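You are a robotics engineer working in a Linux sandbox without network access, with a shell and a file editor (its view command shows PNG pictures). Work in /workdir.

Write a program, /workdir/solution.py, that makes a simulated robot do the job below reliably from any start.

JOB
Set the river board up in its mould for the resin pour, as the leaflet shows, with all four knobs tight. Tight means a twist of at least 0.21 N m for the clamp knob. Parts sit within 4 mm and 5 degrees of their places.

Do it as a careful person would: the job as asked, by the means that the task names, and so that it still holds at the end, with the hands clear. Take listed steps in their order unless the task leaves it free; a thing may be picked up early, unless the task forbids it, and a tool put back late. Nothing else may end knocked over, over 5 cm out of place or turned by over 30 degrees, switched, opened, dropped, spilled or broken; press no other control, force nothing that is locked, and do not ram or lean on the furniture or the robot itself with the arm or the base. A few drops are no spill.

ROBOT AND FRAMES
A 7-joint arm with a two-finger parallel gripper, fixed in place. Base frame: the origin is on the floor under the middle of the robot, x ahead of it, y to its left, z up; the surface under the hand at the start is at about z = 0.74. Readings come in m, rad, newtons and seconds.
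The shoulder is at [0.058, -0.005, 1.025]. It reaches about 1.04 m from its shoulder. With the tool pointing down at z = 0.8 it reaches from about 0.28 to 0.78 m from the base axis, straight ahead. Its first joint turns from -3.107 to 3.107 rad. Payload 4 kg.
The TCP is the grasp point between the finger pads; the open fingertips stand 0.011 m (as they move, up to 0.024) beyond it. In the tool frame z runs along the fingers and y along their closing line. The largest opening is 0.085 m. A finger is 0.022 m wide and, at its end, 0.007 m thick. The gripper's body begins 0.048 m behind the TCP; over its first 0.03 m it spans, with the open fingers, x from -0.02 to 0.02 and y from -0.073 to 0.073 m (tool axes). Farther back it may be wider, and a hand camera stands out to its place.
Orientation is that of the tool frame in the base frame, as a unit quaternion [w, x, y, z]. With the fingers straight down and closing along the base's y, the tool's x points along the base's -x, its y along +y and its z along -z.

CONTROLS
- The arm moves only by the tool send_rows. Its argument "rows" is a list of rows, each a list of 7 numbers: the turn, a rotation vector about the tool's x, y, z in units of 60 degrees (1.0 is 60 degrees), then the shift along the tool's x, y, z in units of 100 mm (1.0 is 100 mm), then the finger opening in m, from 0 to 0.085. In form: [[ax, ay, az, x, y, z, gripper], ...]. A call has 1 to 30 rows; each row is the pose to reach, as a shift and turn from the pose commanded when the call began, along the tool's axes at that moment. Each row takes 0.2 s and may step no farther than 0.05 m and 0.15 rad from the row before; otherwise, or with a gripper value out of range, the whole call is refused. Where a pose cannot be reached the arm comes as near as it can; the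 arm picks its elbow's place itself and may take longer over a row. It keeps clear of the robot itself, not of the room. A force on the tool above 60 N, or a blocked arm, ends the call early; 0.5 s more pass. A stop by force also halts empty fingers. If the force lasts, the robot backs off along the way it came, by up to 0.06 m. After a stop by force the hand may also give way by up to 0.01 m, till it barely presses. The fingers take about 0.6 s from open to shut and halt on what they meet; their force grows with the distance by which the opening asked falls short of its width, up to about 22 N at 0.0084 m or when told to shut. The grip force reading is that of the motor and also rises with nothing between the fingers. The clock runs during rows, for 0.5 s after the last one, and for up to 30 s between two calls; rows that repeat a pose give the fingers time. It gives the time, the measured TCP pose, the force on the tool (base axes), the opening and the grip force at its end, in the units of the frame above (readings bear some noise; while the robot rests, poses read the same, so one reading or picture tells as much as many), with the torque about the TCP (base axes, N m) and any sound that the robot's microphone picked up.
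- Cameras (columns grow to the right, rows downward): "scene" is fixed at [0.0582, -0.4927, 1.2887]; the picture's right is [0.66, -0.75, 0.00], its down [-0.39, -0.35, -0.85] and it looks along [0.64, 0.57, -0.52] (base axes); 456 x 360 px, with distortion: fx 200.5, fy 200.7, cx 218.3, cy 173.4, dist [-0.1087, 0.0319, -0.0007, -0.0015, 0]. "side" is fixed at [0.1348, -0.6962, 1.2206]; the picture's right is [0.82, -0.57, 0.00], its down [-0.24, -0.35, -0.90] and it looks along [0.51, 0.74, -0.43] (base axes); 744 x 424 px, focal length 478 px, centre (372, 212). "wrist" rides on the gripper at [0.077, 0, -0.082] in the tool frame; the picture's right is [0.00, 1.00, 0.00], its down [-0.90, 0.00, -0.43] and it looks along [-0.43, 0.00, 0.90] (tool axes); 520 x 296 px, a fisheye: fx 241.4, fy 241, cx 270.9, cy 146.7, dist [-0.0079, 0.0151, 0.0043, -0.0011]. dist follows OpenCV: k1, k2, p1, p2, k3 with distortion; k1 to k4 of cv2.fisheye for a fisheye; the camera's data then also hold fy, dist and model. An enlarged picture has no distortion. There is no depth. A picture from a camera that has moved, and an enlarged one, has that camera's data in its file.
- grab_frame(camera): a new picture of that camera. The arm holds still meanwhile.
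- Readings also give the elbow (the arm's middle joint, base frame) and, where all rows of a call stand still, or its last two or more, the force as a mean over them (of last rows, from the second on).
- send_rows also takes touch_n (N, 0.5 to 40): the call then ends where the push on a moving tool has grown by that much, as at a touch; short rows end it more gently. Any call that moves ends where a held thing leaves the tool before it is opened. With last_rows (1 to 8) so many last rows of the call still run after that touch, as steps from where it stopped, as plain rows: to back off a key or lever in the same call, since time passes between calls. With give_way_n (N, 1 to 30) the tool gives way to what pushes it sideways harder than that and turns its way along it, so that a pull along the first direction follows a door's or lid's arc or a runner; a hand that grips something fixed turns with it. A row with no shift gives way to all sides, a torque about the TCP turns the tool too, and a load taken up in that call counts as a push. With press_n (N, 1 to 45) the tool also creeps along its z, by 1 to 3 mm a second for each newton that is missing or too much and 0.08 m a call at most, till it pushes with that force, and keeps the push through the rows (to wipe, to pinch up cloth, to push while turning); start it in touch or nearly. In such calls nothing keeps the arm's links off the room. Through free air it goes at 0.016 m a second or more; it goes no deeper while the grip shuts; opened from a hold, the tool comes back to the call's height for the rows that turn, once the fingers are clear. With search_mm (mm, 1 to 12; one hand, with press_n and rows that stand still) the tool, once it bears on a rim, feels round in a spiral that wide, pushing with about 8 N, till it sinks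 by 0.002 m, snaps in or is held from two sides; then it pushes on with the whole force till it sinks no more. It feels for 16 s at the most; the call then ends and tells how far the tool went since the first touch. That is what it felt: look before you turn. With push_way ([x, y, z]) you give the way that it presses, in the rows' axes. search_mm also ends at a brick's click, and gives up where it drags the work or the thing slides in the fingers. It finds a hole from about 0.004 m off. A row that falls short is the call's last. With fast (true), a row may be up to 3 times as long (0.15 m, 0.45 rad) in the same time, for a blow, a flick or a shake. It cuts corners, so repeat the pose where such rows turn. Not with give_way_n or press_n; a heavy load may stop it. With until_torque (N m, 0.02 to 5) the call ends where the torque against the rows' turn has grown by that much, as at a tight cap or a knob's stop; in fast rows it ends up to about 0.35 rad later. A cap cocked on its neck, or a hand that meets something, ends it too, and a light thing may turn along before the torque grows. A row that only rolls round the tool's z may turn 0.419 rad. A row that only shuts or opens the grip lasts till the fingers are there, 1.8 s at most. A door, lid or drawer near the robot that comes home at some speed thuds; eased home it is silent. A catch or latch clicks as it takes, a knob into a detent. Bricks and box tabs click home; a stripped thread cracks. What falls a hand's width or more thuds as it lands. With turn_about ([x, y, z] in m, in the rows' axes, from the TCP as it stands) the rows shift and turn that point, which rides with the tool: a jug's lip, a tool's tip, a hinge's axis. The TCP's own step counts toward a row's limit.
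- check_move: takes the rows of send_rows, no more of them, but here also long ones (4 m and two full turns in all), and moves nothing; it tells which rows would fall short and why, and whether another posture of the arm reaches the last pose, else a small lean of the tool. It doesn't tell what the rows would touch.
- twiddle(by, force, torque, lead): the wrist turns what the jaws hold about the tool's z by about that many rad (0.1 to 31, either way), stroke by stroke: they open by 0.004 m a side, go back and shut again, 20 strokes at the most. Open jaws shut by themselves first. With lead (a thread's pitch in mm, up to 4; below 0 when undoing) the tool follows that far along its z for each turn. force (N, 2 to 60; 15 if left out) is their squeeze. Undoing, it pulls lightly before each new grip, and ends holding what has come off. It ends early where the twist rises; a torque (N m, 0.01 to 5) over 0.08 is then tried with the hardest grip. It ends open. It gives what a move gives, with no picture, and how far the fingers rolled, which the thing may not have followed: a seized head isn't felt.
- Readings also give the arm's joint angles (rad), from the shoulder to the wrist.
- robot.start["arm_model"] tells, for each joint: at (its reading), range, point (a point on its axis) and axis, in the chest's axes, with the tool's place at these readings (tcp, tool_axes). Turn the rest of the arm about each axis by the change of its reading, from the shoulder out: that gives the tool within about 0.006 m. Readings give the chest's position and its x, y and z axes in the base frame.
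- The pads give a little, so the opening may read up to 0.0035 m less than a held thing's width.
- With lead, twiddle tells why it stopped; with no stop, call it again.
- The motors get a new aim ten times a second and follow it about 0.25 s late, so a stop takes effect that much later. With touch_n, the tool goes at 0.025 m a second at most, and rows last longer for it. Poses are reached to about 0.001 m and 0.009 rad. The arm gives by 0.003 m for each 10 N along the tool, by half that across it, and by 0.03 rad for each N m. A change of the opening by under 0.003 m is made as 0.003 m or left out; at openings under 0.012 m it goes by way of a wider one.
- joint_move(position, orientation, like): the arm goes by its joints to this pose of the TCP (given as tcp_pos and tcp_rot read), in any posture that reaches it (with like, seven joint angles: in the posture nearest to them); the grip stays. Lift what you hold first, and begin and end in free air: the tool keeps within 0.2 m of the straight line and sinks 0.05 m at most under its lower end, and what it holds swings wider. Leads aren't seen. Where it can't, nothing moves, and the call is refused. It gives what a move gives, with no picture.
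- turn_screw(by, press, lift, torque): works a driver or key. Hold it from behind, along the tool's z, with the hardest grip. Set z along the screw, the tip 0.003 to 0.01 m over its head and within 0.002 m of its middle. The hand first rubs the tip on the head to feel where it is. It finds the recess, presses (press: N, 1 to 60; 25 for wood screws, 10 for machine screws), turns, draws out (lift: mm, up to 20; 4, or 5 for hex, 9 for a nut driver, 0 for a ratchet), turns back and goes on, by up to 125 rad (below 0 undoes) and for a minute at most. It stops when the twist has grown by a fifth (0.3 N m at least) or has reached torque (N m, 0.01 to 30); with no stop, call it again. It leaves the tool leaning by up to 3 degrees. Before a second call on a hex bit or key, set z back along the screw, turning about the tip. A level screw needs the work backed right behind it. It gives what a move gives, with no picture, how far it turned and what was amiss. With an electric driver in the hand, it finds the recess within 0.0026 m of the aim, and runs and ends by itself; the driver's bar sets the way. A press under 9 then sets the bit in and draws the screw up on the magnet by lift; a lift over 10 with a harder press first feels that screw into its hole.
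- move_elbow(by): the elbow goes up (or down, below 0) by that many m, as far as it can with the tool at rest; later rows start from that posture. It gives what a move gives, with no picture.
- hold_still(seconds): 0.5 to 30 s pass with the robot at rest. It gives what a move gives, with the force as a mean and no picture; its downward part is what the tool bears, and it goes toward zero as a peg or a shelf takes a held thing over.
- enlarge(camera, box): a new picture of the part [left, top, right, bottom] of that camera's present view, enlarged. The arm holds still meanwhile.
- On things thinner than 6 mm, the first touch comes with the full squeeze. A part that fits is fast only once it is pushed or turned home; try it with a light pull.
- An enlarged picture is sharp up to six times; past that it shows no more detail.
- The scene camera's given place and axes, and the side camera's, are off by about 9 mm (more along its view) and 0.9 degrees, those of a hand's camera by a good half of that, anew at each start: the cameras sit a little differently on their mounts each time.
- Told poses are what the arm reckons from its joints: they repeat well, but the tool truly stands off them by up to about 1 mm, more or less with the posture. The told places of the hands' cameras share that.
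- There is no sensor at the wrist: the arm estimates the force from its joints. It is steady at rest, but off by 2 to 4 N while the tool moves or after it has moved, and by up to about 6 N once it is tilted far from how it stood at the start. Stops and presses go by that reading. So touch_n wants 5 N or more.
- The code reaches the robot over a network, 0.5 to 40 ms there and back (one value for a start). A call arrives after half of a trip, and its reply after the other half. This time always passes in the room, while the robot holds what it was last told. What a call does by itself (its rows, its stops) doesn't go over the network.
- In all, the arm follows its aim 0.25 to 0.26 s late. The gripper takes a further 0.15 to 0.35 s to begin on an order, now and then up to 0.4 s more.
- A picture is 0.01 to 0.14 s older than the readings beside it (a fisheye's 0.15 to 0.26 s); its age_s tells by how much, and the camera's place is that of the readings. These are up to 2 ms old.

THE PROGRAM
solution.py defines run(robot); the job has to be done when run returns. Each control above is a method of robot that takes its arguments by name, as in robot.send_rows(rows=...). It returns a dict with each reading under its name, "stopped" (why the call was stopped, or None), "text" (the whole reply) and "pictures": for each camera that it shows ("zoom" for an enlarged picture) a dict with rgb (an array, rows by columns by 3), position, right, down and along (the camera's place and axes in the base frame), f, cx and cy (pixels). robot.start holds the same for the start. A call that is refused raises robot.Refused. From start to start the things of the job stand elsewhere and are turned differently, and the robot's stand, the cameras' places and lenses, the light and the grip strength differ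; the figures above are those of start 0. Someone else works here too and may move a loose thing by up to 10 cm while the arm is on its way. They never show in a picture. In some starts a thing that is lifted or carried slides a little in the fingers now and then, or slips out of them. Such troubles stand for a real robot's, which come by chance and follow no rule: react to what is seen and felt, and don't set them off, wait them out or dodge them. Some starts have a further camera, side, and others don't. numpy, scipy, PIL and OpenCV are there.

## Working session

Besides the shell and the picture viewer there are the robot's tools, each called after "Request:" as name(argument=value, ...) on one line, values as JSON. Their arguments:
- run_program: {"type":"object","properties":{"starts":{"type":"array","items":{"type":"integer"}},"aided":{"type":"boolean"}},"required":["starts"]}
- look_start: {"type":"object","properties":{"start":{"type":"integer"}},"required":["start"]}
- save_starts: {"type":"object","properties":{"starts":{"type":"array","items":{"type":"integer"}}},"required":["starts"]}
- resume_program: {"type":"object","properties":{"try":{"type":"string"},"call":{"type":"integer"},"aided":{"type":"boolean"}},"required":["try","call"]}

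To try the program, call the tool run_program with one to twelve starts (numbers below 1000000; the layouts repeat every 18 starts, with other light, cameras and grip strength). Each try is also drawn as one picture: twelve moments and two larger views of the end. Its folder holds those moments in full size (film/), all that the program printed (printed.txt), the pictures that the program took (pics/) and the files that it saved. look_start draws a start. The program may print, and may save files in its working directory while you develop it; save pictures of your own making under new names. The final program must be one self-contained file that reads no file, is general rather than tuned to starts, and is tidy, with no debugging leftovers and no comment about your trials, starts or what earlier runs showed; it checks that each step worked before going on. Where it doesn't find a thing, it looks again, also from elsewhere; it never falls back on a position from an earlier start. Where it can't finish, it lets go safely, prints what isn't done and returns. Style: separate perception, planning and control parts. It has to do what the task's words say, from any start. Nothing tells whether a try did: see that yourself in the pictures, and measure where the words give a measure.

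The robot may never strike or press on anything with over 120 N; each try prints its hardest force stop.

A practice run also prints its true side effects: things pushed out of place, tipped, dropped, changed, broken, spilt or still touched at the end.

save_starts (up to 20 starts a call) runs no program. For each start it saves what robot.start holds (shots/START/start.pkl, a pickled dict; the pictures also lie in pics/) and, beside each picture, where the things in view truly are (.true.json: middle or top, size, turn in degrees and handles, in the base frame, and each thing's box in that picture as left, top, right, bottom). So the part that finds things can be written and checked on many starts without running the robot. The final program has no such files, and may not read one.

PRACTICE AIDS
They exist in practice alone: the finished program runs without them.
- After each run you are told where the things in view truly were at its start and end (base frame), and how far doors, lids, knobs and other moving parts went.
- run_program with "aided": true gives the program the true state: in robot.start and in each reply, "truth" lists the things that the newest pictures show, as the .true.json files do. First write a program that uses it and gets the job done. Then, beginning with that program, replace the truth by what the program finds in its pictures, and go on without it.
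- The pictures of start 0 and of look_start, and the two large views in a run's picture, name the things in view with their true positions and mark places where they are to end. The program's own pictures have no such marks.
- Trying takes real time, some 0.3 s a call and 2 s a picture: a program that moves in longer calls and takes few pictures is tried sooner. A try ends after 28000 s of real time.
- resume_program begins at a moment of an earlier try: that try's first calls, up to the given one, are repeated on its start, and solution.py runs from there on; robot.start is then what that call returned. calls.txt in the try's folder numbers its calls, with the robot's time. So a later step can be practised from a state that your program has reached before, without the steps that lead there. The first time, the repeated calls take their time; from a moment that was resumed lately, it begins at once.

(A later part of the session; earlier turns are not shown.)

```bash
cd /workdir; cat src/6_control.py
```

```text
# ======================================================================================
# Control
# ======================================================================================

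FAR_BOX, NEAR_BOX, FINGER_BOX = [140, 0, 400, 190], [110, 0, 430, 230], [130, 60, 410, 296]
SURVEY = ((-35, 0.47, 10), (-42, 0.66, 18), (-12, 0.66, 18), (18, 0.66, 18), (48, 0.66, 18), (45, 0.47, 10),
          (5, 0.47, 10))             # the camera's bearing, its distance from the robot and the tool's lean
SURVEY_HEIGHT = 0.45
HOVER = 0.083                        # how high above the base plate a part is looked at before it goes in
KNOB_GRIP = 0.0185                   # the TCP's height over the middle of a knob that is being turned
TIGHT_TWIST, FIRM_TWIST = 0.21, 0.3  # N m: what counts as tight, and what the knobs are turned to


class Setback(Exception):
    """A step didn't go as planned."""


def line(start, end, step=0.045):
    """The poses of a straight move, in rows of that length."""
    distance, angle = apart(start, end)
    count = int(max(distance / step, angle / 0.12) - 1e-6) + 1
    return [blend(start, end, (i + 1) / count) for i in range(count)]


class Arm:
    """The robot's controls in terms of poses. aim is the pose that was last commanded."""

    def __init__(self, robot):
        self.robot, self.opening = robot, MAX_OPENING
        self.read(robot.start)
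        self.aim = self.tool

    def read(self, reply):
        self.tool = pose(Rotation.from_quat(np.roll(reply["tcp_rot"], -1)).as_matrix(), reply["tcp_pos"])
        self.joints, self.width = np.array(reply["joint angles"]), reply["width"]
        self.force = np.array(reply["contact_force"])
        return reply

    @property
    def is_flipped(self):
        """Whether the wrist has come to bend the other way than the planner reckons."""
        return self.joints[5] < 0

    def send(self, rows, **options):
        """Goes through poses that are a row apart. False if the arm was stopped or fell short."""
        for first in range(0, len(rows), 20):
            start, batch = self.aim, rows[first:first + 20]
            steps = [inverse(start) @ frame for frame in batch]
            numbers = [[*rotation_vector(step) / (60 * DEG), *step[:3, 3] * 10, self.opening] for step in steps]
            reply = self.read(self.robot.send_rows(rows=np.array(numbers).tolist(), **options))
            self.aim = batch[-1]
            off, turned = apart(self.aim, self.tool)
            if reply["stopped"] or off > 4 * MM or turned > 0.03:
                self.aim = self.tool
                if turned < 0.02:
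                    way = unit(batch[-1][:3, 3] - start[:3, 3])
                    near = start[:3, 3] + way * ((self.tool[:3, 3] - start[:3, 3]) @ way)
                    if np.linalg.norm(near - self.tool[:3, 3]) < 3 * MM:
                        self.aim = pose(batch[-1][:3, :3], near)
                return False
        return True

    def follow(self, path):
        """Goes along closely spaced poses in rows as long as are allowed."""
        rows = [self.aim]
        for frame, after in zip(path, path[1:] + [None]):
            if after is None or len(line(rows[-1], after)) > 1:
                rows += line(rows[-1], frame)
        return self.send(rows[1:])

    def go(self, end, step=0.045, **options):
        return self.send(line(self.aim, end, step), **options)

    def go_exactly(self, end):
        """Goes to a pose and takes out what it can of the error that the readings show."""
        if self.send(line(self.aim, end, 0.02) + [end]):
            off = np.abs(end[:3, 3] - self.tool[:3, 3]).max()
            if off > 0.8 * MM or np.abs(rotation_vector(inverse(self.tool) @ end)).max() > 0.007:
                self.aim = blend(end, self.tool, 0.6)
                self.send([end] * 2)

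    def jump(self, end, posture):
        """Goes to a pose by the joints, which also puts the arm in that posture."""
        orientation = np.roll(Rotation.from_matrix(end[:3, :3]).as_quat(), 1)
        self.read(self.robot.joint_move(position=end[:3, 3].tolist(), orientation=orientation.tolist(),
                                        like=posture.tolist()))
        self.aim = end if apart(end, self.tool)[0] < 2 * MM else self.tool

    def raise_elbow(self):
        """The elbow drifts sideways from move to move; this brings it back up."""
        if abs(self.joints[2]) > 0.6:
            self.read(self.robot.move_elbow(by=0.2))

    def feel_in(self, force, reach):
        """Presses straight down and feels round for the way in."""
        self.send([self.aim] * 2, press_n=force, search_mm=reach, push_way=(-Z @ self.aim[:3, :3]).tolist())
        self.aim = self.tool

    def grip(self, opening):
        self.opening = opening
        self.send([self.aim])

    def twiddle(self, angle, torque, lead=0):
        """Turns what is between the fingers clockwise, and leaves them open. True if it met that torque."""
        reply = self.read(self.robot.twiddle(by=angle, force=22, torque=torque, **({"lead": lead} if lead else {})))
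        self.aim, self.opening = self.tool, self.width
        return "torque asked" in (reply["stopped"] or "")

    def picture(self, box):
        self.read(self.robot.hold_still(seconds=0.6))
        return self.robot.enlarge(camera="wrist", box=box)["pictures"]["zoom"]


class Worker:
    """Looks at things, takes them and sets them down. held is the thing in the hand, in the tool's frame."""

    def __init__(self, robot):
        self.arm, self.scene = Arm(robot), Scene()
        self.planner, self.sight = Planner(robot.start, self.scene), self.scene.sight
        self.gains, self.held = None, None

    # Moving about

    def bodies(self):
        return hand(max(self.arm.width, self.arm.opening)) + ([self.held] if self.held else [])

    def check_hold(self):
        if self.held and self.arm.width < 4 * MM:
            raise Setback(f"the {self.held.kind.name} slipped out of the fingers")

    def lift(self, height):
        self.arm.go(self.planner.arm.within_reach(shift(height * Z) @ self.arm.aim), touch_n=15)

    def unwind(self):
        """Lifts the hand high and brings the arm, which may have flipped its wrist, into the rest posture."""
        arm, kinematics = self.arm, self.planner.arm
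        rest = kinematics.rest(arm.aim)
        self.lift(0.05)
        if arm.aim[2, 3] < rest[2, 3]:
            upright = pose((align(arm.aim[:3, 2], -Z) @ arm.aim)[:3, :3], (*arm.aim[:2, 3], rest[2, 3]))
            arm.go(kinematics.within_reach(upright), touch_n=15)
        if arm.aim[2, 3] > rest[2, 3] - 0.15:
            arm.jump(rest, kinematics.solve(rest)[0])

    def travel(self, end):
        """Goes to a pose; failing that, it tries from higher up and then from the rest posture."""
        arm, obstacles = self.arm, self.planner.obstacles()
        if not self.held:
            arm.raise_elbow()
        for attempt in range(3):
            if attempt == 2 or arm.is_flipped:
                self.unwind()
            elif attempt:
                self.lift(0.05)
            path = self.planner.route(arm.aim, arm.joints[6], end, self.bodies(), obstacles)
            arrived = path and arm.follow(path)
            self.check_hold()
            if arrived and (attempt or not arm.is_flipped):
                return
        raise Setback("the arm couldn't get there")

    # Looking

    def view(self, box=NEAR_BOX):
        return View(self.arm.picture(box), self.arm.width, self.gains)

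    def look_at(self, target, distance, sides=(0,), heading=0):
        """Views of a place from above, shifted sideways by each of sides."""
        tools = self.planner.viewpoints(target, distance, heading, sides, self.bodies(), self.planner.obstacles())
        if tools is None:
            raise Setback("there is no way to look at that place")
        views = []
        for tool in tools:
            self.travel(tool)
            views.append(self.view(FAR_BOX))
        return views

    def survey(self, turn=0):
        """Views of the whole table, taken from a ring of places that is turned by that many degrees."""
        pictures = []
        for bearing, distance, lean in SURVEY:
            ahead = spin((bearing + turn) * DEG * Z, self.planner.arm.shoulder * (1, 1, 0))
            tool = (ahead @ shift((distance, 0, TABLE_HEIGHT + SURVEY_HEIGHT)) @ DOWN @ spin(lean * DEG * Y)
                    @ shift(-TOLD_MOUNT[:3, 3]))
            self.travel(tool)
            pictures.append(self.arm.picture(FAR_BOX))
        self.gains = white_balance(pictures)
        return [View(picture, self.arm.width, self.gains) for picture in pictures]

    def explore(self):
        """Finds the base, calibrates the camera on it, and finds everything else."""
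        scene = self.scene
        self.unwind()
        for turn in (0, 10, -10):
            views = self.survey(turn)
            scene.base, self.sight.mount = None, TOLD_MOUNT
            scene.search_fixtures(views)
            if scene.base:
                base_view, = self.look_at(scene.base.position, 0.33)
                ahead = unit(self.arm.aim[:3, 0] * (1, 1, 0))
                self.travel(shift(scene.base.position + 0.07 * ahead + 0.12 * Z) @ align(X, ahead) @ DOWN)
                scene.base = self.sight.calibrate(scene.base, base_view, self.view(FINGER_BOX))
                if scene.base.quality > DOUBTFUL:
                    break
        else:
            raise Setback("the mould's base wasn't found")
        if scene.base.pose[:2, 1].sum() < 0:
            scene.base.pose = scene.base.pose @ HALF_TURN["z"]
        scene.search_fixtures(views)
        return views

    def inspect(self, thing, heading=0):
        """Measures a loose part from close by, and its neighbours with it."""
        views = self.look_at(thing.position, 0.2 + 0.75 * thing.shape.radius, (-0.04, 0.04), heading)
        self.scene.review(views, thing)
        return views

    def look_at_mould(self, heading=0):
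        return self.look_at(self.scene.base.position + 0.03 * Z, 0.29, (-0.04, 0.04), heading)

    # Handling

    def pick(self, thing, pickup, views):
        arm, back = self.arm, shift(-STANDOFF * Z)
        arm.grip(pickup.opening)
        self.travel(thing.pose @ pickup.tool @ back)
        view, others = self.view(), self.scene.things(thing)
        doubt = (1.5 * MM, 1.5 * MM, 0.7 * MM, 0.005, 0.005, 0.01)
        close = self.sight.refine(thing.kind, thing.pose, [view], others, doubt)
        if close.quality < PLAUSIBLE or apart(close.pose, thing.pose)[0] > 4 * MM:
            raise Setback(f"the {thing.kind.name} isn't where it was")
        thing.pose = self.sight.refine(thing.kind, close.pose, views + [view], others, doubt).pose
        tool = thing.pose @ pickup.tool
        arm.go(tool @ shift(-(pickup.grasp.bite + 0.008) * Z), 0.02)
        if not arm.go(tool, 0.004, touch_n=8) and apart(arm.tool, tool)[0] > 3 * MM:
            raise Setback(f"the fingers met something on their way to the {thing.kind.name}")
        arm.grip(0)
        if abs(arm.width + 1.5 * MM - pickup.grasp.width) > 5 * MM:
            raise Setback(f"the fingers didn't close on the {thing.kind.name}")
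        self.scene.loose.remove(thing)
        miss = inverse(arm.tool) @ tool          # the pads take out all of it but for what lies in their plane
        miss = spin(rotation_vector(miss) * Y, miss[:3, 3] * (1, 0, 1))
        self.held = Thing(thing.shape, miss @ inverse(pickup.grasp.tool), thing.kind)
        bottom = thing.corners()[:, 2].min()
        rise = max(self.planner.obstacles().top_near(thing, 4 * MM), self.sight.table + 0.035, bottom) + 0.025 - bottom
        arm.go(self.planner.arm.within_reach(shift(rise * Z) @ arm.aim), 0.012)
        self.check_hold()

    def measure_held(self, view):
        held = self.sight.in_hand(self.held, view)
        self.check_hold()
        if held.quality > PLAUSIBLE:
            self.held = held

    def tool_for(self, goal):
        """The tool's pose that brings the held thing to a goal, or to its like that needs the least turn."""
        kind, now = self.held.kind, self.arm.aim @ self.held.pose
        if kind.is_round and abs(goal[2, 2]) > 0.9:
            goal = pose(align(now[:3, 2], np.sign(now[2, 2]) * Z)[:3, :3] @ now[:3, :3], goal[:3, 3])
        return goal @ inverse(self.held.pose)

    def lower(self, tool, entry):
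        """Feels its way down to a pose, slowly where the part enters and where it lands.
        Returns how far above that pose it was stopped."""
        heights = [entry + 4 * MM, entry - 4 * MM, 3 * MM, -6 * MM] if entry > 8 * MM else [entry + 4 * MM, -6 * MM]
        marks = [shift(height * Z) @ tool for height in heights]
        self.arm.go_exactly(marks[0])
        self.check_hold()
        rows = [row for start, end, step in zip(marks, marks[1:], (2 * MM, 5 * MM, 2 * MM))
                for row in line(start, end, step)]
        self.arm.send(rows, touch_n=10)
        self.check_hold()
        return self.arm.tool[2, 3] - tool[2, 3]

    def release(self, opening):
        """Lets go and backs off. Returns the thing as it was left."""
        thing, self.held = self.held.moved(self.arm.tool), None
        self.arm.grip(opening)
        self.arm.go(self.arm.aim @ shift(-STANDOFF * Z), 0.015)
        return thing

    def set_down(self, goal, opening):
        """Leaves the held thing at a free place."""
        self.travel(shift(0.03 * Z) @ goal @ inverse(self.held.pose))
        self.measure_held(self.view())
        self.lower(self.tool_for(goal), 4 * MM)
        thing = self.release(opening)
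        self.scene.loose.append(thing)
        return thing

    def put_aside(self):
        """Sets the held thing down at a free place, the way up that it is."""
        thing = self.held.moved(self.arm.aim)
        spare = self.planner.spare_place(thing, inverse(self.held.pose), self.arm.width)
        if spare is None:
            raise Setback(f"there is no free place for the {thing.kind.name}")
        self.set_down(*spare)

    def let_go(self):
        """Lowers the held thing onto whatever is under it and leaves it there."""
        bottom = self.held.moved(self.arm.aim).corners()[:, 2].min()
        self.arm.go(shift((self.sight.table - bottom - 5 * MM) * Z) @ self.arm.aim, 5 * MM, touch_n=8)
        self.scene.loose.append(self.release(min(self.arm.width + 0.01, MAX_OPENING)))

    def insert(self, slot, transfer):
        """Brings the held part into its slot, up to where its stroke begins."""
        scene, seat = self.scene, 2.5 * MM
        like = inverse(scene.entry(slot)) @ transfer.goal
        for _ in range(6):
            goal = scene.entry(slot) @ like
            tool, hover = goal @ inverse(self.held.pose), shift(hover_height(slot) * Z)
            side = np.copysign(1, tool[:3, 1] @ (scene.base.position - goal[:3, 3])) * tool[:3, 1]
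            self.travel(self.planner.arm.within_reach(shift(0.03 * side) @ hover @ tool))
            view = self.view()
            self.measure_held(view)
            scene.measure_guides(slot, [view], [self.held.moved(view.tool)])
            tool = self.tool_for(scene.entry(slot) @ like)
            self.arm.go(hover @ tool)
            if self.lower(tool, slot.entry) > seat:
                self.arm.feel_in(10, 3)
                self.measure_held(self.view())
            tops = [Body(slot.kind.shape, place).corners()[:, 2].max() for place in (self.arm.tool @ self.held.pose, goal)]
            if tops[0] - tops[1] < max(seat, min(slot.entry / 3, 0.01)):
                return
            self.arm.go(shift((hover @ tool - self.arm.aim)[2, 3] * Z) @ self.arm.aim, 0.012)
        raise Setback(f"the {slot.kind.name} didn't go in")

    def push_home(self, slot, slab):
        """Pushes a slab against its wall with the shut fingers in its middle notch."""
        side = np.sign(slot.stroke[1])
        floor = (PALE_NOTCH_FLOORS if slab.kind is PALE_SLAB else DARK_NOTCH_FLOORS)[1]
        notch = levelled(slab.pose) @ shift((0, side * (SLAB_BACK - floor - 15) * MM, 3 * MM + fingertip(0)))
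        tool = min((notch @ spin(yaw * DEG * Z) @ DOWN for yaw in (90, -90)),
                   key=lambda tool: abs(self.planner.arm.solve(tool)[0][6]))
        self.arm.grip(0)
        self.travel(shift(0.04 * Z) @ tool)
        self.arm.go_exactly(shift(0.012 * Z) @ tool)
        if self.arm.go(tool, 2 * MM, touch_n=8):
            way = side * self.scene.base.pose[:3, 1]
            gap = (self.scene.goal(slot)[:3, 3] - slab.position) @ way
            self.arm.go(shift((gap + 5 * MM) * way) @ tool, 2 * MM, touch_n=8)
            self.arm.go(shift(-3 * MM * way) @ self.arm.aim)
        self.arm.go(shift(0.05 * Z) @ self.arm.aim)

    def screw_down(self, slot, knob):
        """Runs a knob that sits on its stud down the thread and tightens it. True if it then
        holds against the twist that counts as tight."""
        arm, kinematics, place = self.arm, self.planner.arm, self.scene.goal(slot)[:3, 3]
        lean = kinematics.lean_to_reach(shift(place + (KNOB_GRIP + THREAD_LENGTH * MM) * Z) @ DOWN)
        options = [shift(place) @ lean @ spin(yaw * DEG * Z, KNOB_GRIP * Z) @ DOWN for yaw in range(0, 360, 30)]
        seated = min(options, key=lambda tool: abs(kinematics.solve(tool)[0][6]))
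        start = shift(np.clip(knob.position[2] - place[2], 0, THREAD_LENGTH * MM) * Z) @ seated
        arm.grip(knob.shape.size[0] + 0.012)
        self.travel(kinematics.within_reach(shift(0.03 * Z) @ start))
        arm.go_exactly(start)
        for _ in range(6):
            turns = ((arm.tool[2, 3] - seated[2, 3]) / MM + 3) / THREAD_PITCH
            if turns < 0.2 or arm.twiddle(min(turns * 2 * np.pi, 31), FIRM_TWIST, THREAD_PITCH):
                break
        arm.twiddle(1.2, 1.3 * FIRM_TWIST)
        tight = arm.twiddle(1, 1.1 * TIGHT_TWIST)
        arm.go(kinematics.within_reach(shift(STANDOFF * Z) @ arm.aim), 0.015)
        return tight


def hover_height(slot):
    """How far above where it is set down a part passes over the studs."""
    return HOVER - Body(slot.kind.shape, slot.pose).corners()[:, 2].min()
```

```bash
cd /workdir; cat src/7_job.py; cat src/1_geometry.py
```

```text
# ======================================================================================
# Job
# ======================================================================================

TRIES_PER_SLOT = 10


class Job:
    """Fills the mould's slots in the leaflet's order."""

    def __init__(self, robot):
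        self.worker = Worker(robot)
        self.scene, self.planner, self.arm = self.worker.scene, self.worker.planner, self.worker.arm
        self.setbacks = (Setback, robot.Refused)
        self.surveys, self.is_tight = 0, False

    def begin(self):
        self.scene.search_parts(self.worker.explore())

    def look_around(self):
        """Surveys the table anew, each time from other places."""
        self.surveys += 1
        if self.surveys % 3 == 0:
            self.scene.rejected.clear()
        views = self.worker.survey((-1) ** self.surveys * 4 * (self.surveys % 5))
        self.scene.review(views)
        self.scene.search_parts(views)

    def choose(self, kind):
        """A loose part of that kind, as measured from close by, and the views that show it."""
        for _ in range(6):
            parts = [thing for thing in self.scene.loose if thing.kind is kind]
            if not parts:
                self.look_around()
                continue
            part = max(parts, key=lambda thing: thing.quality + 0.3 * upward(thing)[2] - 0.2 * thing.setbacks)
            with self.blaming(part):
                views = self.worker.inspect(part, (0, 60, -60)[part.setbacks])
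            if part in self.scene.loose:
                return part, views
            self.scene.reject(part)
        raise Setback(f"no {kind.name} was found")

    @contextlib.contextmanager
    def blaming(self, part):
        """Counts a setback against a find; after three of them it is given up."""
        try:
            yield
        except Setback:
            part.setbacks += 1
            if part.setbacks == 3:
                self.scene.reject(part)
            raise

    def bring(self, slot):
        """Brings a part into the slot, after setting it down the right way up as often as that needs.
        Returns the part as it was left."""
        worker, scene, kind = self.worker, self.scene, slot.kind
        part, views = self.choose(kind)
        for _ in range(6):
            if scene.shortfall(slot, part) is not None:
                scene.loose.remove(part)
                return part
            goals = [scene.entry(slot) @ turn for turn in kind.same]
            with self.blaming(part):
                transfer = upward(part)[2] > 0 and self.planner.transfer(part, goals, 30 * DEG, hover_height(slot))
                plan = transfer or self.planner.staging(part, next_rests(upward(part)) + (upward(part),))
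                if plan is None:
                    raise Setback(f"there is no way to take the {kind.name}")
                worker.pick(part, plan.pickup, views)
            if transfer:
                worker.insert(slot, transfer)
                return worker.release(transfer.opening)
            part = worker.set_down(plan.goal, plan.opening)
            views = worker.inspect(part)
            if part not in scene.loose:
                part, views = self.choose(kind)
        raise Setback(f"the {kind.name} couldn't be turned the right way up")

    def fill(self, slot):
        """Brings a part to its slot, pushes or screws it home if it needs that, and checks it."""
        worker, scene = self.worker, self.scene
        part = self.bring(slot)
        is_there, is_fast = True, slot.kind is not KNOB
        for heading in (0, 60, -60):
            if is_there and slot.kind is KNOB:
                is_fast = worker.screw_down(slot, part)
            elif is_there and slot.kind in SLABS:
                worker.push_home(slot, part)
            views = worker.look_at_mould(heading)
            scene.measure_guides(slot, views, [part])
            part = scene.find_at(slot, views)
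            shortfall = scene.shortfall(slot, part)
            is_there = shortfall is not None
            if is_there and is_fast and shortfall < 2.5 * MM:
                return scene.claim(slot, part)
            if not is_there and part.quality > GOOD:
                break
        scene.search_near(part.position, slot.kind, views)
        raise Setback(f"the {slot.kind.name} doesn't sit fast in its place")

    def retighten(self):
        """Goes round the knobs once more, as tightening one may ease another."""
        for slot in STEPS["knobs"]:
            if not any(self.worker.screw_down(slot, self.scene.placed[slot]) for _ in range(3)):
                raise Setback("a knob doesn't stay tight")
        self.is_tight = True

    def recover(self):
        """Empties the hand and gets it clear; looks for a part that has slipped out of it."""
        worker, arm = self.worker, self.arm
        if worker.held and arm.width > 4 * MM:
            worker.put_aside()
        elif worker.held:
            lost, worker.held = worker.held.moved(arm.tool), None
            arm.go(self.planner.arm.within_reach(shift(STANDOFF * Z) @ arm.aim), 0.015)
            arm.grip(MAX_OPENING)
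            place = lost.position * (1, 1, 0) + self.scene.base.position * Z
            self.scene.search_near(place, lost.kind, worker.look_at(place, 0.33, (-0.05, 0.05)))
        elif self.planner.obstacles().clearance(worker.bodies(), arm.aim, 0.02) < 0.02:
            arm.grip(min(arm.width + 0.01, MAX_OPENING))
            arm.go(arm.aim @ shift(-STANDOFF * Z), 0.015)

    def complete(self, slot):
        """Works on a slot until it is filled, or gives up."""
        for attempt in range(TRIES_PER_SLOT):
            try:
                if attempt:
                    self.recover()
                self.fill(slot)
                return True
            except self.setbacks as setback:
                print(f"Setback: {setback}.")
        return False

    def undone(self):
        """What is left to do, in words."""
        counts = {name: sum(slot not in self.scene.placed for slot in slots) for name, slots in STEPS.items()}
        return ([f"placing {count} of the {name}" for name, count in counts.items() if count]
                + ["tightening all four knobs"] * (not self.is_tight))

    def finish(self):
        """Lets go of what is still held and lifts the hand clear."""
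        worker = self.worker
        if worker.held and self.arm.width > 4 * MM:
            worker.let_go()
        worker.held = None
        worker.lift(0.08)

    def do(self):
        try:
            self.begin()
            if all(self.complete(slot) for slot in itertools.chain(*STEPS.values())):
                self.retighten()
        except self.setbacks as setback:
            print(f"Setback: {setback}.")
        self.finish()
        print("Not done: " + "; ".join(self.undone()) if self.undone() else "The board is set up and its knobs are tight.")


def run(robot):
    Job(robot).do()
"""Sets the river board up in its mould, as the leaflet shows, and tightens the four knobs.

The parts of this file:
  geometry    poses and solid shapes
  models      the kit, the place of each part in the mould, and the robot's hand
  perception  finds the shapes in the hand camera's pictures and measures their poses
  planning    postures, grasps and clear paths
  control     moves of the arm, picking and placing
  job         the leaflet's steps, each checked before the next
"""
import contextlib
import functools
import itertools
from dataclasses import dataclass, replace

import cv2
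import numpy as np
from scipy import fft, ndimage, spatial
from scipy.spatial.transform import Rotation

# ======================================================================================
# Geometry
# ======================================================================================

MM = 0.001
DEG = np.pi / 180
X, Y, Z = np.eye(3)
ANY_COLOUR = (0, 0, 0), (99, 99, 99)


def unit(v):
    return v / np.maximum(np.linalg.norm(v, axis=-1, keepdims=True), 1e-12)


def pose(turn=None, position=(0, 0, 0)):
    frame = np.eye(4)
    if turn is not None:
        frame[:3, :3] = turn
    frame[:3, 3] = position
    return frame


def shift(position):
    return pose(position=position)


def spin(rotation_vector, position=(0, 0, 0)):
    return pose(cv2.Rodrigues(np.array(rotation_vector, float))[0], position)


def frame_of(axes, position):
    """The pose with these x, y and z axes, which may be rounded."""
    return pose(Rotation.from_matrix(np.transpose(axes)).as_matrix(), position)


def rotation_vector(frame):
    return Rotation.from_matrix(frame[:3, :3]).as_rotvec()


def inverse(frame):
    return pose(frame[:3, :3].T, -frame[:3, :3].T @ frame[:3, 3])


def carry(frame, points):
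    return points @ frame[:3, :3].T + frame[:3, 3]


def nudge(frame, step, axes=np.eye(3)):
    """The frame shifted by step[:3] and turned about its own origin by step[3:], along these axes."""
    return pose(spin(axes @ step[3:])[:3, :3] @ frame[:3, :3], frame[:3, 3] + axes @ step[:3])


def apart(a, b):
    """Distance and angle between two poses."""
    return np.linalg.norm(a[:3, 3] - b[:3, 3]), np.linalg.norm(rotation_vector(inverse(a) @ b))


def blend(a, b, share):
    step = inverse(a) @ b
    return a @ spin(rotation_vector(step) * share, step[:3, 3] * share)


def align(source, target):
    """The shortest turn that takes one direction to another."""
    axis = np.cross(source, target)
    if np.linalg.norm(axis) < 1e-9:
        axis = np.cross(source, Y if abs(source[0]) > 0.9 else X)
    return spin(unit(axis) * np.arccos(np.clip(source @ target, -1, 1)))


def levelled(frame):
    return pose(align(frame[:3, 2], Z)[:3, :3] @ frame[:3, :3], frame[:3, 3])


def rectangle(length, width):
    return np.array([(-1, -1), (1, -1), (1, 1), (-1, 1)]) * (length / 2, width / 2)


def circle(diameter, centre=(0, 0), sides=32):
    angles = np.arange(sides) * 2 * np.pi / sides
    return np.c_[np.cos(angles), np.sin(angles)] * diameter / 2 + centre


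def spread(start, end, spacing):
    """Evenly spaced points between two points, without the ends."""
    count = max(1, round(np.linalg.norm(end - start) / spacing))
    return start + np.outer((np.arange(count) + 0.5) / count, end - start)


class Solid:
    """A counter-clockwise outline drawn out along z. Levels (inset, z), from the bottom up, give
    its height, steps and bevels. The measures are given in mm and kept in m."""

    def __init__(self, outline, levels):
        self.outline = np.array(outline, float) * MM
        self.insets, self.heights = np.array(levels, float).T * MM
        self.sides = np.roll(self.outline, -1, 0) - self.outline
        self.outward = unit(self.sides[:, ::-1] * (1, -1))
        low = np.r_[self.outline.min(0), self.heights[0]]
        high = np.r_[self.outline.max(0), self.heights[-1]]
        self.middle, self.half = (low + high) / 2, (high - low) / 2

    def ring(self, level):
        before = np.roll(self.outward, 1, 0)
        mitre = (before + self.outward) / (1 + (before * self.outward).sum(1, keepdims=True))
        return np.c_[self.outline - self.insets[level] * mitre, np.full(len(mitre), self.heights[level])]

    def outline_distance(self, points):
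        rel = points[:, None, :2] - self.outline
        along = np.clip((rel * self.sides).sum(2) / (self.sides ** 2).sum(1), 0, 1)
        gap = np.sqrt(((rel - along[..., None] * self.sides) ** 2).sum(2).min(1))
        spans = (rel[..., 1] < 0) != (np.roll(rel[..., 1], -1, 1) < 0)
        crossings = spans & ((rel * self.outward).sum(2) * self.sides[:, 1] < 0)
        return np.where(crossings.sum(1) % 2, -gap, gap)

    def distance(self, points, reach):
        """Signed distance of points from the solid; only a lower bound where it exceeds reach."""
        excess = np.abs(points - self.middle) - self.half
        distance = excess.max(1)
        near = distance < reach
        if near.any():
            across = self.outline_distance(points[near]) + np.interp(points[near, 2], self.heights, self.insets)
            along = excess[near, 2]
            distance[near] = np.where((across > 0) & (along > 0), np.hypot(across, along), np.maximum(across, along))
        return distance

    def blocks(self, eye, points):
        """Which of the points the solid hides from the eye."""
        rays = points - eye
        rays[np.abs(rays) < 1e-9] = 1e-9
        bounds = (self.middle + np.array([[-1], [1]]) * self.half - eye)[:, None] / rays
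        enter = np.maximum(bounds.min(0).max(1), 0)
        leave = np.minimum(bounds.max(0).min(1), 1)
        hidden = (leave - enter) * np.linalg.norm(rays, axis=1) > MM
        if hidden.any():
            shares = np.linspace(enter[hidden], leave[hidden], 9)[1:-1]
            depth = self.distance((eye + shares[..., None] * rays[hidden]).reshape(-1, 3), 0)
            hidden[hidden] = depth.reshape(shares.shape).min(0) < -0.3 * MM
        return hidden

    def normals(self):
        """The face normals, side by side, of the bottom, of each band between two levels and of the top."""
        bands = [unit(np.c_[self.outward * rise, np.full(len(self.outward), step)])
                 for step, rise in zip(np.diff(self.insets), np.diff(self.heights))]
        return [np.tile(-Z, (len(self.outline), 1)), *bands, np.tile(Z, (len(self.outline), 1))]

    def edges(self):
        """The convex edges: both ends and the normals of the two faces that meet there."""
        normals = self.normals()
        for level in range(len(self.heights)):
            ring, below, above = self.ring(level), normals[level], normals[level + 1]
            if above[0, 2] > below[0, 2]:
                yield from zip(ring, np.roll(ring, -1, 0), below, above)
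            if level and abs(below[0, 2]) < 0.1:
                for edge in zip(self.ring(level - 1), ring, np.roll(below, 1, 0), below):
                    if np.cross(edge[2], edge[3])[2] > 0:
                        yield edge

    def faces(self, spacing):
        """Points all over the surface, with their normals."""
        normals, last = self.normals(), len(self.heights) - 1
        for level in range(last):
            low, high = self.ring(level), self.ring(level + 1)
            for i, normal in enumerate(normals[level + 1]):
                j = (i + 1) % len(low)
                for start, end in zip(spread(low[i], high[i], spacing), spread(low[j], high[j], spacing)):
                    yield from ((point, normal) for point in spread(start, end, spacing))
        xs, ys = (spread(self.middle[[i]] - self.half[i], self.middle[[i]] + self.half[i], spacing) for i in (0, 1))
        grid = np.array(list(itertools.product(xs[:, 0], ys[:, 0])))
        for level, normal in ((0, -Z), (last, Z)):
            inside = grid[self.outline_distance(grid) < -self.insets[level] - MM]
            yield from ((np.r_[point, self.heights[level]], normal) for point in inside)


def block(x, y, z):
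    """A box, given by its range along each axis in mm."""
    return Solid(rectangle(x[1] - x[0], y[1] - y[0]) + (np.mean(x), np.mean(y)), [(0, z[0]), (0, z[1])])


def prism(outline, height, bevel=0):
    top = height / 2
    if not bevel:
        return Solid(outline, [(0, -top), (0, top)])
    return Solid(outline, [(bevel, -top), (0, bevel - top), (0, top - bevel), (bevel, top)])


class Shape:
    """Solids of one colour or of a colour each, and round marks (diameter, x, y, z in mm) such as
    holes on their top or bottom faces."""

    def __init__(self, solids, colours=ANY_COLOUR, marks=(), spacing=3):
        colours = np.broadcast_to(np.float32(colours), (len(solids), 2, 3))
        self.solids, self.colour = solids, colours[0]
        edges = [(*edge, colour) for solid, colour in zip(solids, colours) for edge in solid.edges()]
        for diameter, x, y, z in marks:
            rim = np.c_[circle(diameter, (x, y), 24), np.full(24, z)] * MM
            edges += [(a, b, np.sign(z) * Z, np.sign(z) * Z, ANY_COLOUR) for a, b in zip(rim, np.roll(rim, -1, 0))]
        samples = np.array([(point, unit(end - start), first, second, *colour)
                            for start, end, first, second, colour in edges
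                            for point in spread(start, end, spacing * MM)])
        self.edge_points, self.edge_ways = samples[:, 0], samples[:, 1]
        self.edge_faces, self.edge_colours = samples[:, 2:4], samples[:, 4:]
        self.is_mark = (samples[:, 2] == samples[:, 3]).all(1)
        self.is_sharp = ((samples[:, 2] * samples[:, 3]).sum(1) < 0.6) | self.is_mark
        faces = np.array([(*face, *colour) for solid, colour in zip(solids, colours)
                          for face in solid.faces(1.5 * spacing * MM)])
        self.face_points, self.face_normals, self.face_colours = faces[:, 0], faces[:, 1], faces[:, 2:]
        self.corners = np.vstack([solid.ring(level) for solid in solids for level in range(len(solid.heights))])
        self.cloud = np.vstack([self.face_points, self.edge_points[~self.is_mark], self.corners])
        self.size = np.ptp(self.corners, axis=0)
        self.radius = np.linalg.norm(self.corners, axis=1).max()


@dataclass(eq=False)
class Body:
    """A shape at a pose."""
    shape: Shape
    pose: np.ndarray

    @property
    def position(self):
        return self.pose[:3, 3]

    def moved(self, frame):
        return replace(self, pose=frame @ self.pose)

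    def cloud(self):
        return carry(self.pose, self.shape.cloud)

    def corners(self):
        return carry(self.pose, self.shape.corners)

    def distance(self, points, reach):
        local = carry(inverse(self.pose), points)
        return np.min([solid.distance(local, reach) for solid in self.shape.solids], axis=0)

    def blocks(self, eye, points):
        back = inverse(self.pose)
        eye, points = carry(back, eye), carry(back, points)
        return np.any([solid.blocks(eye, points) for solid in self.shape.solids], axis=0)
```

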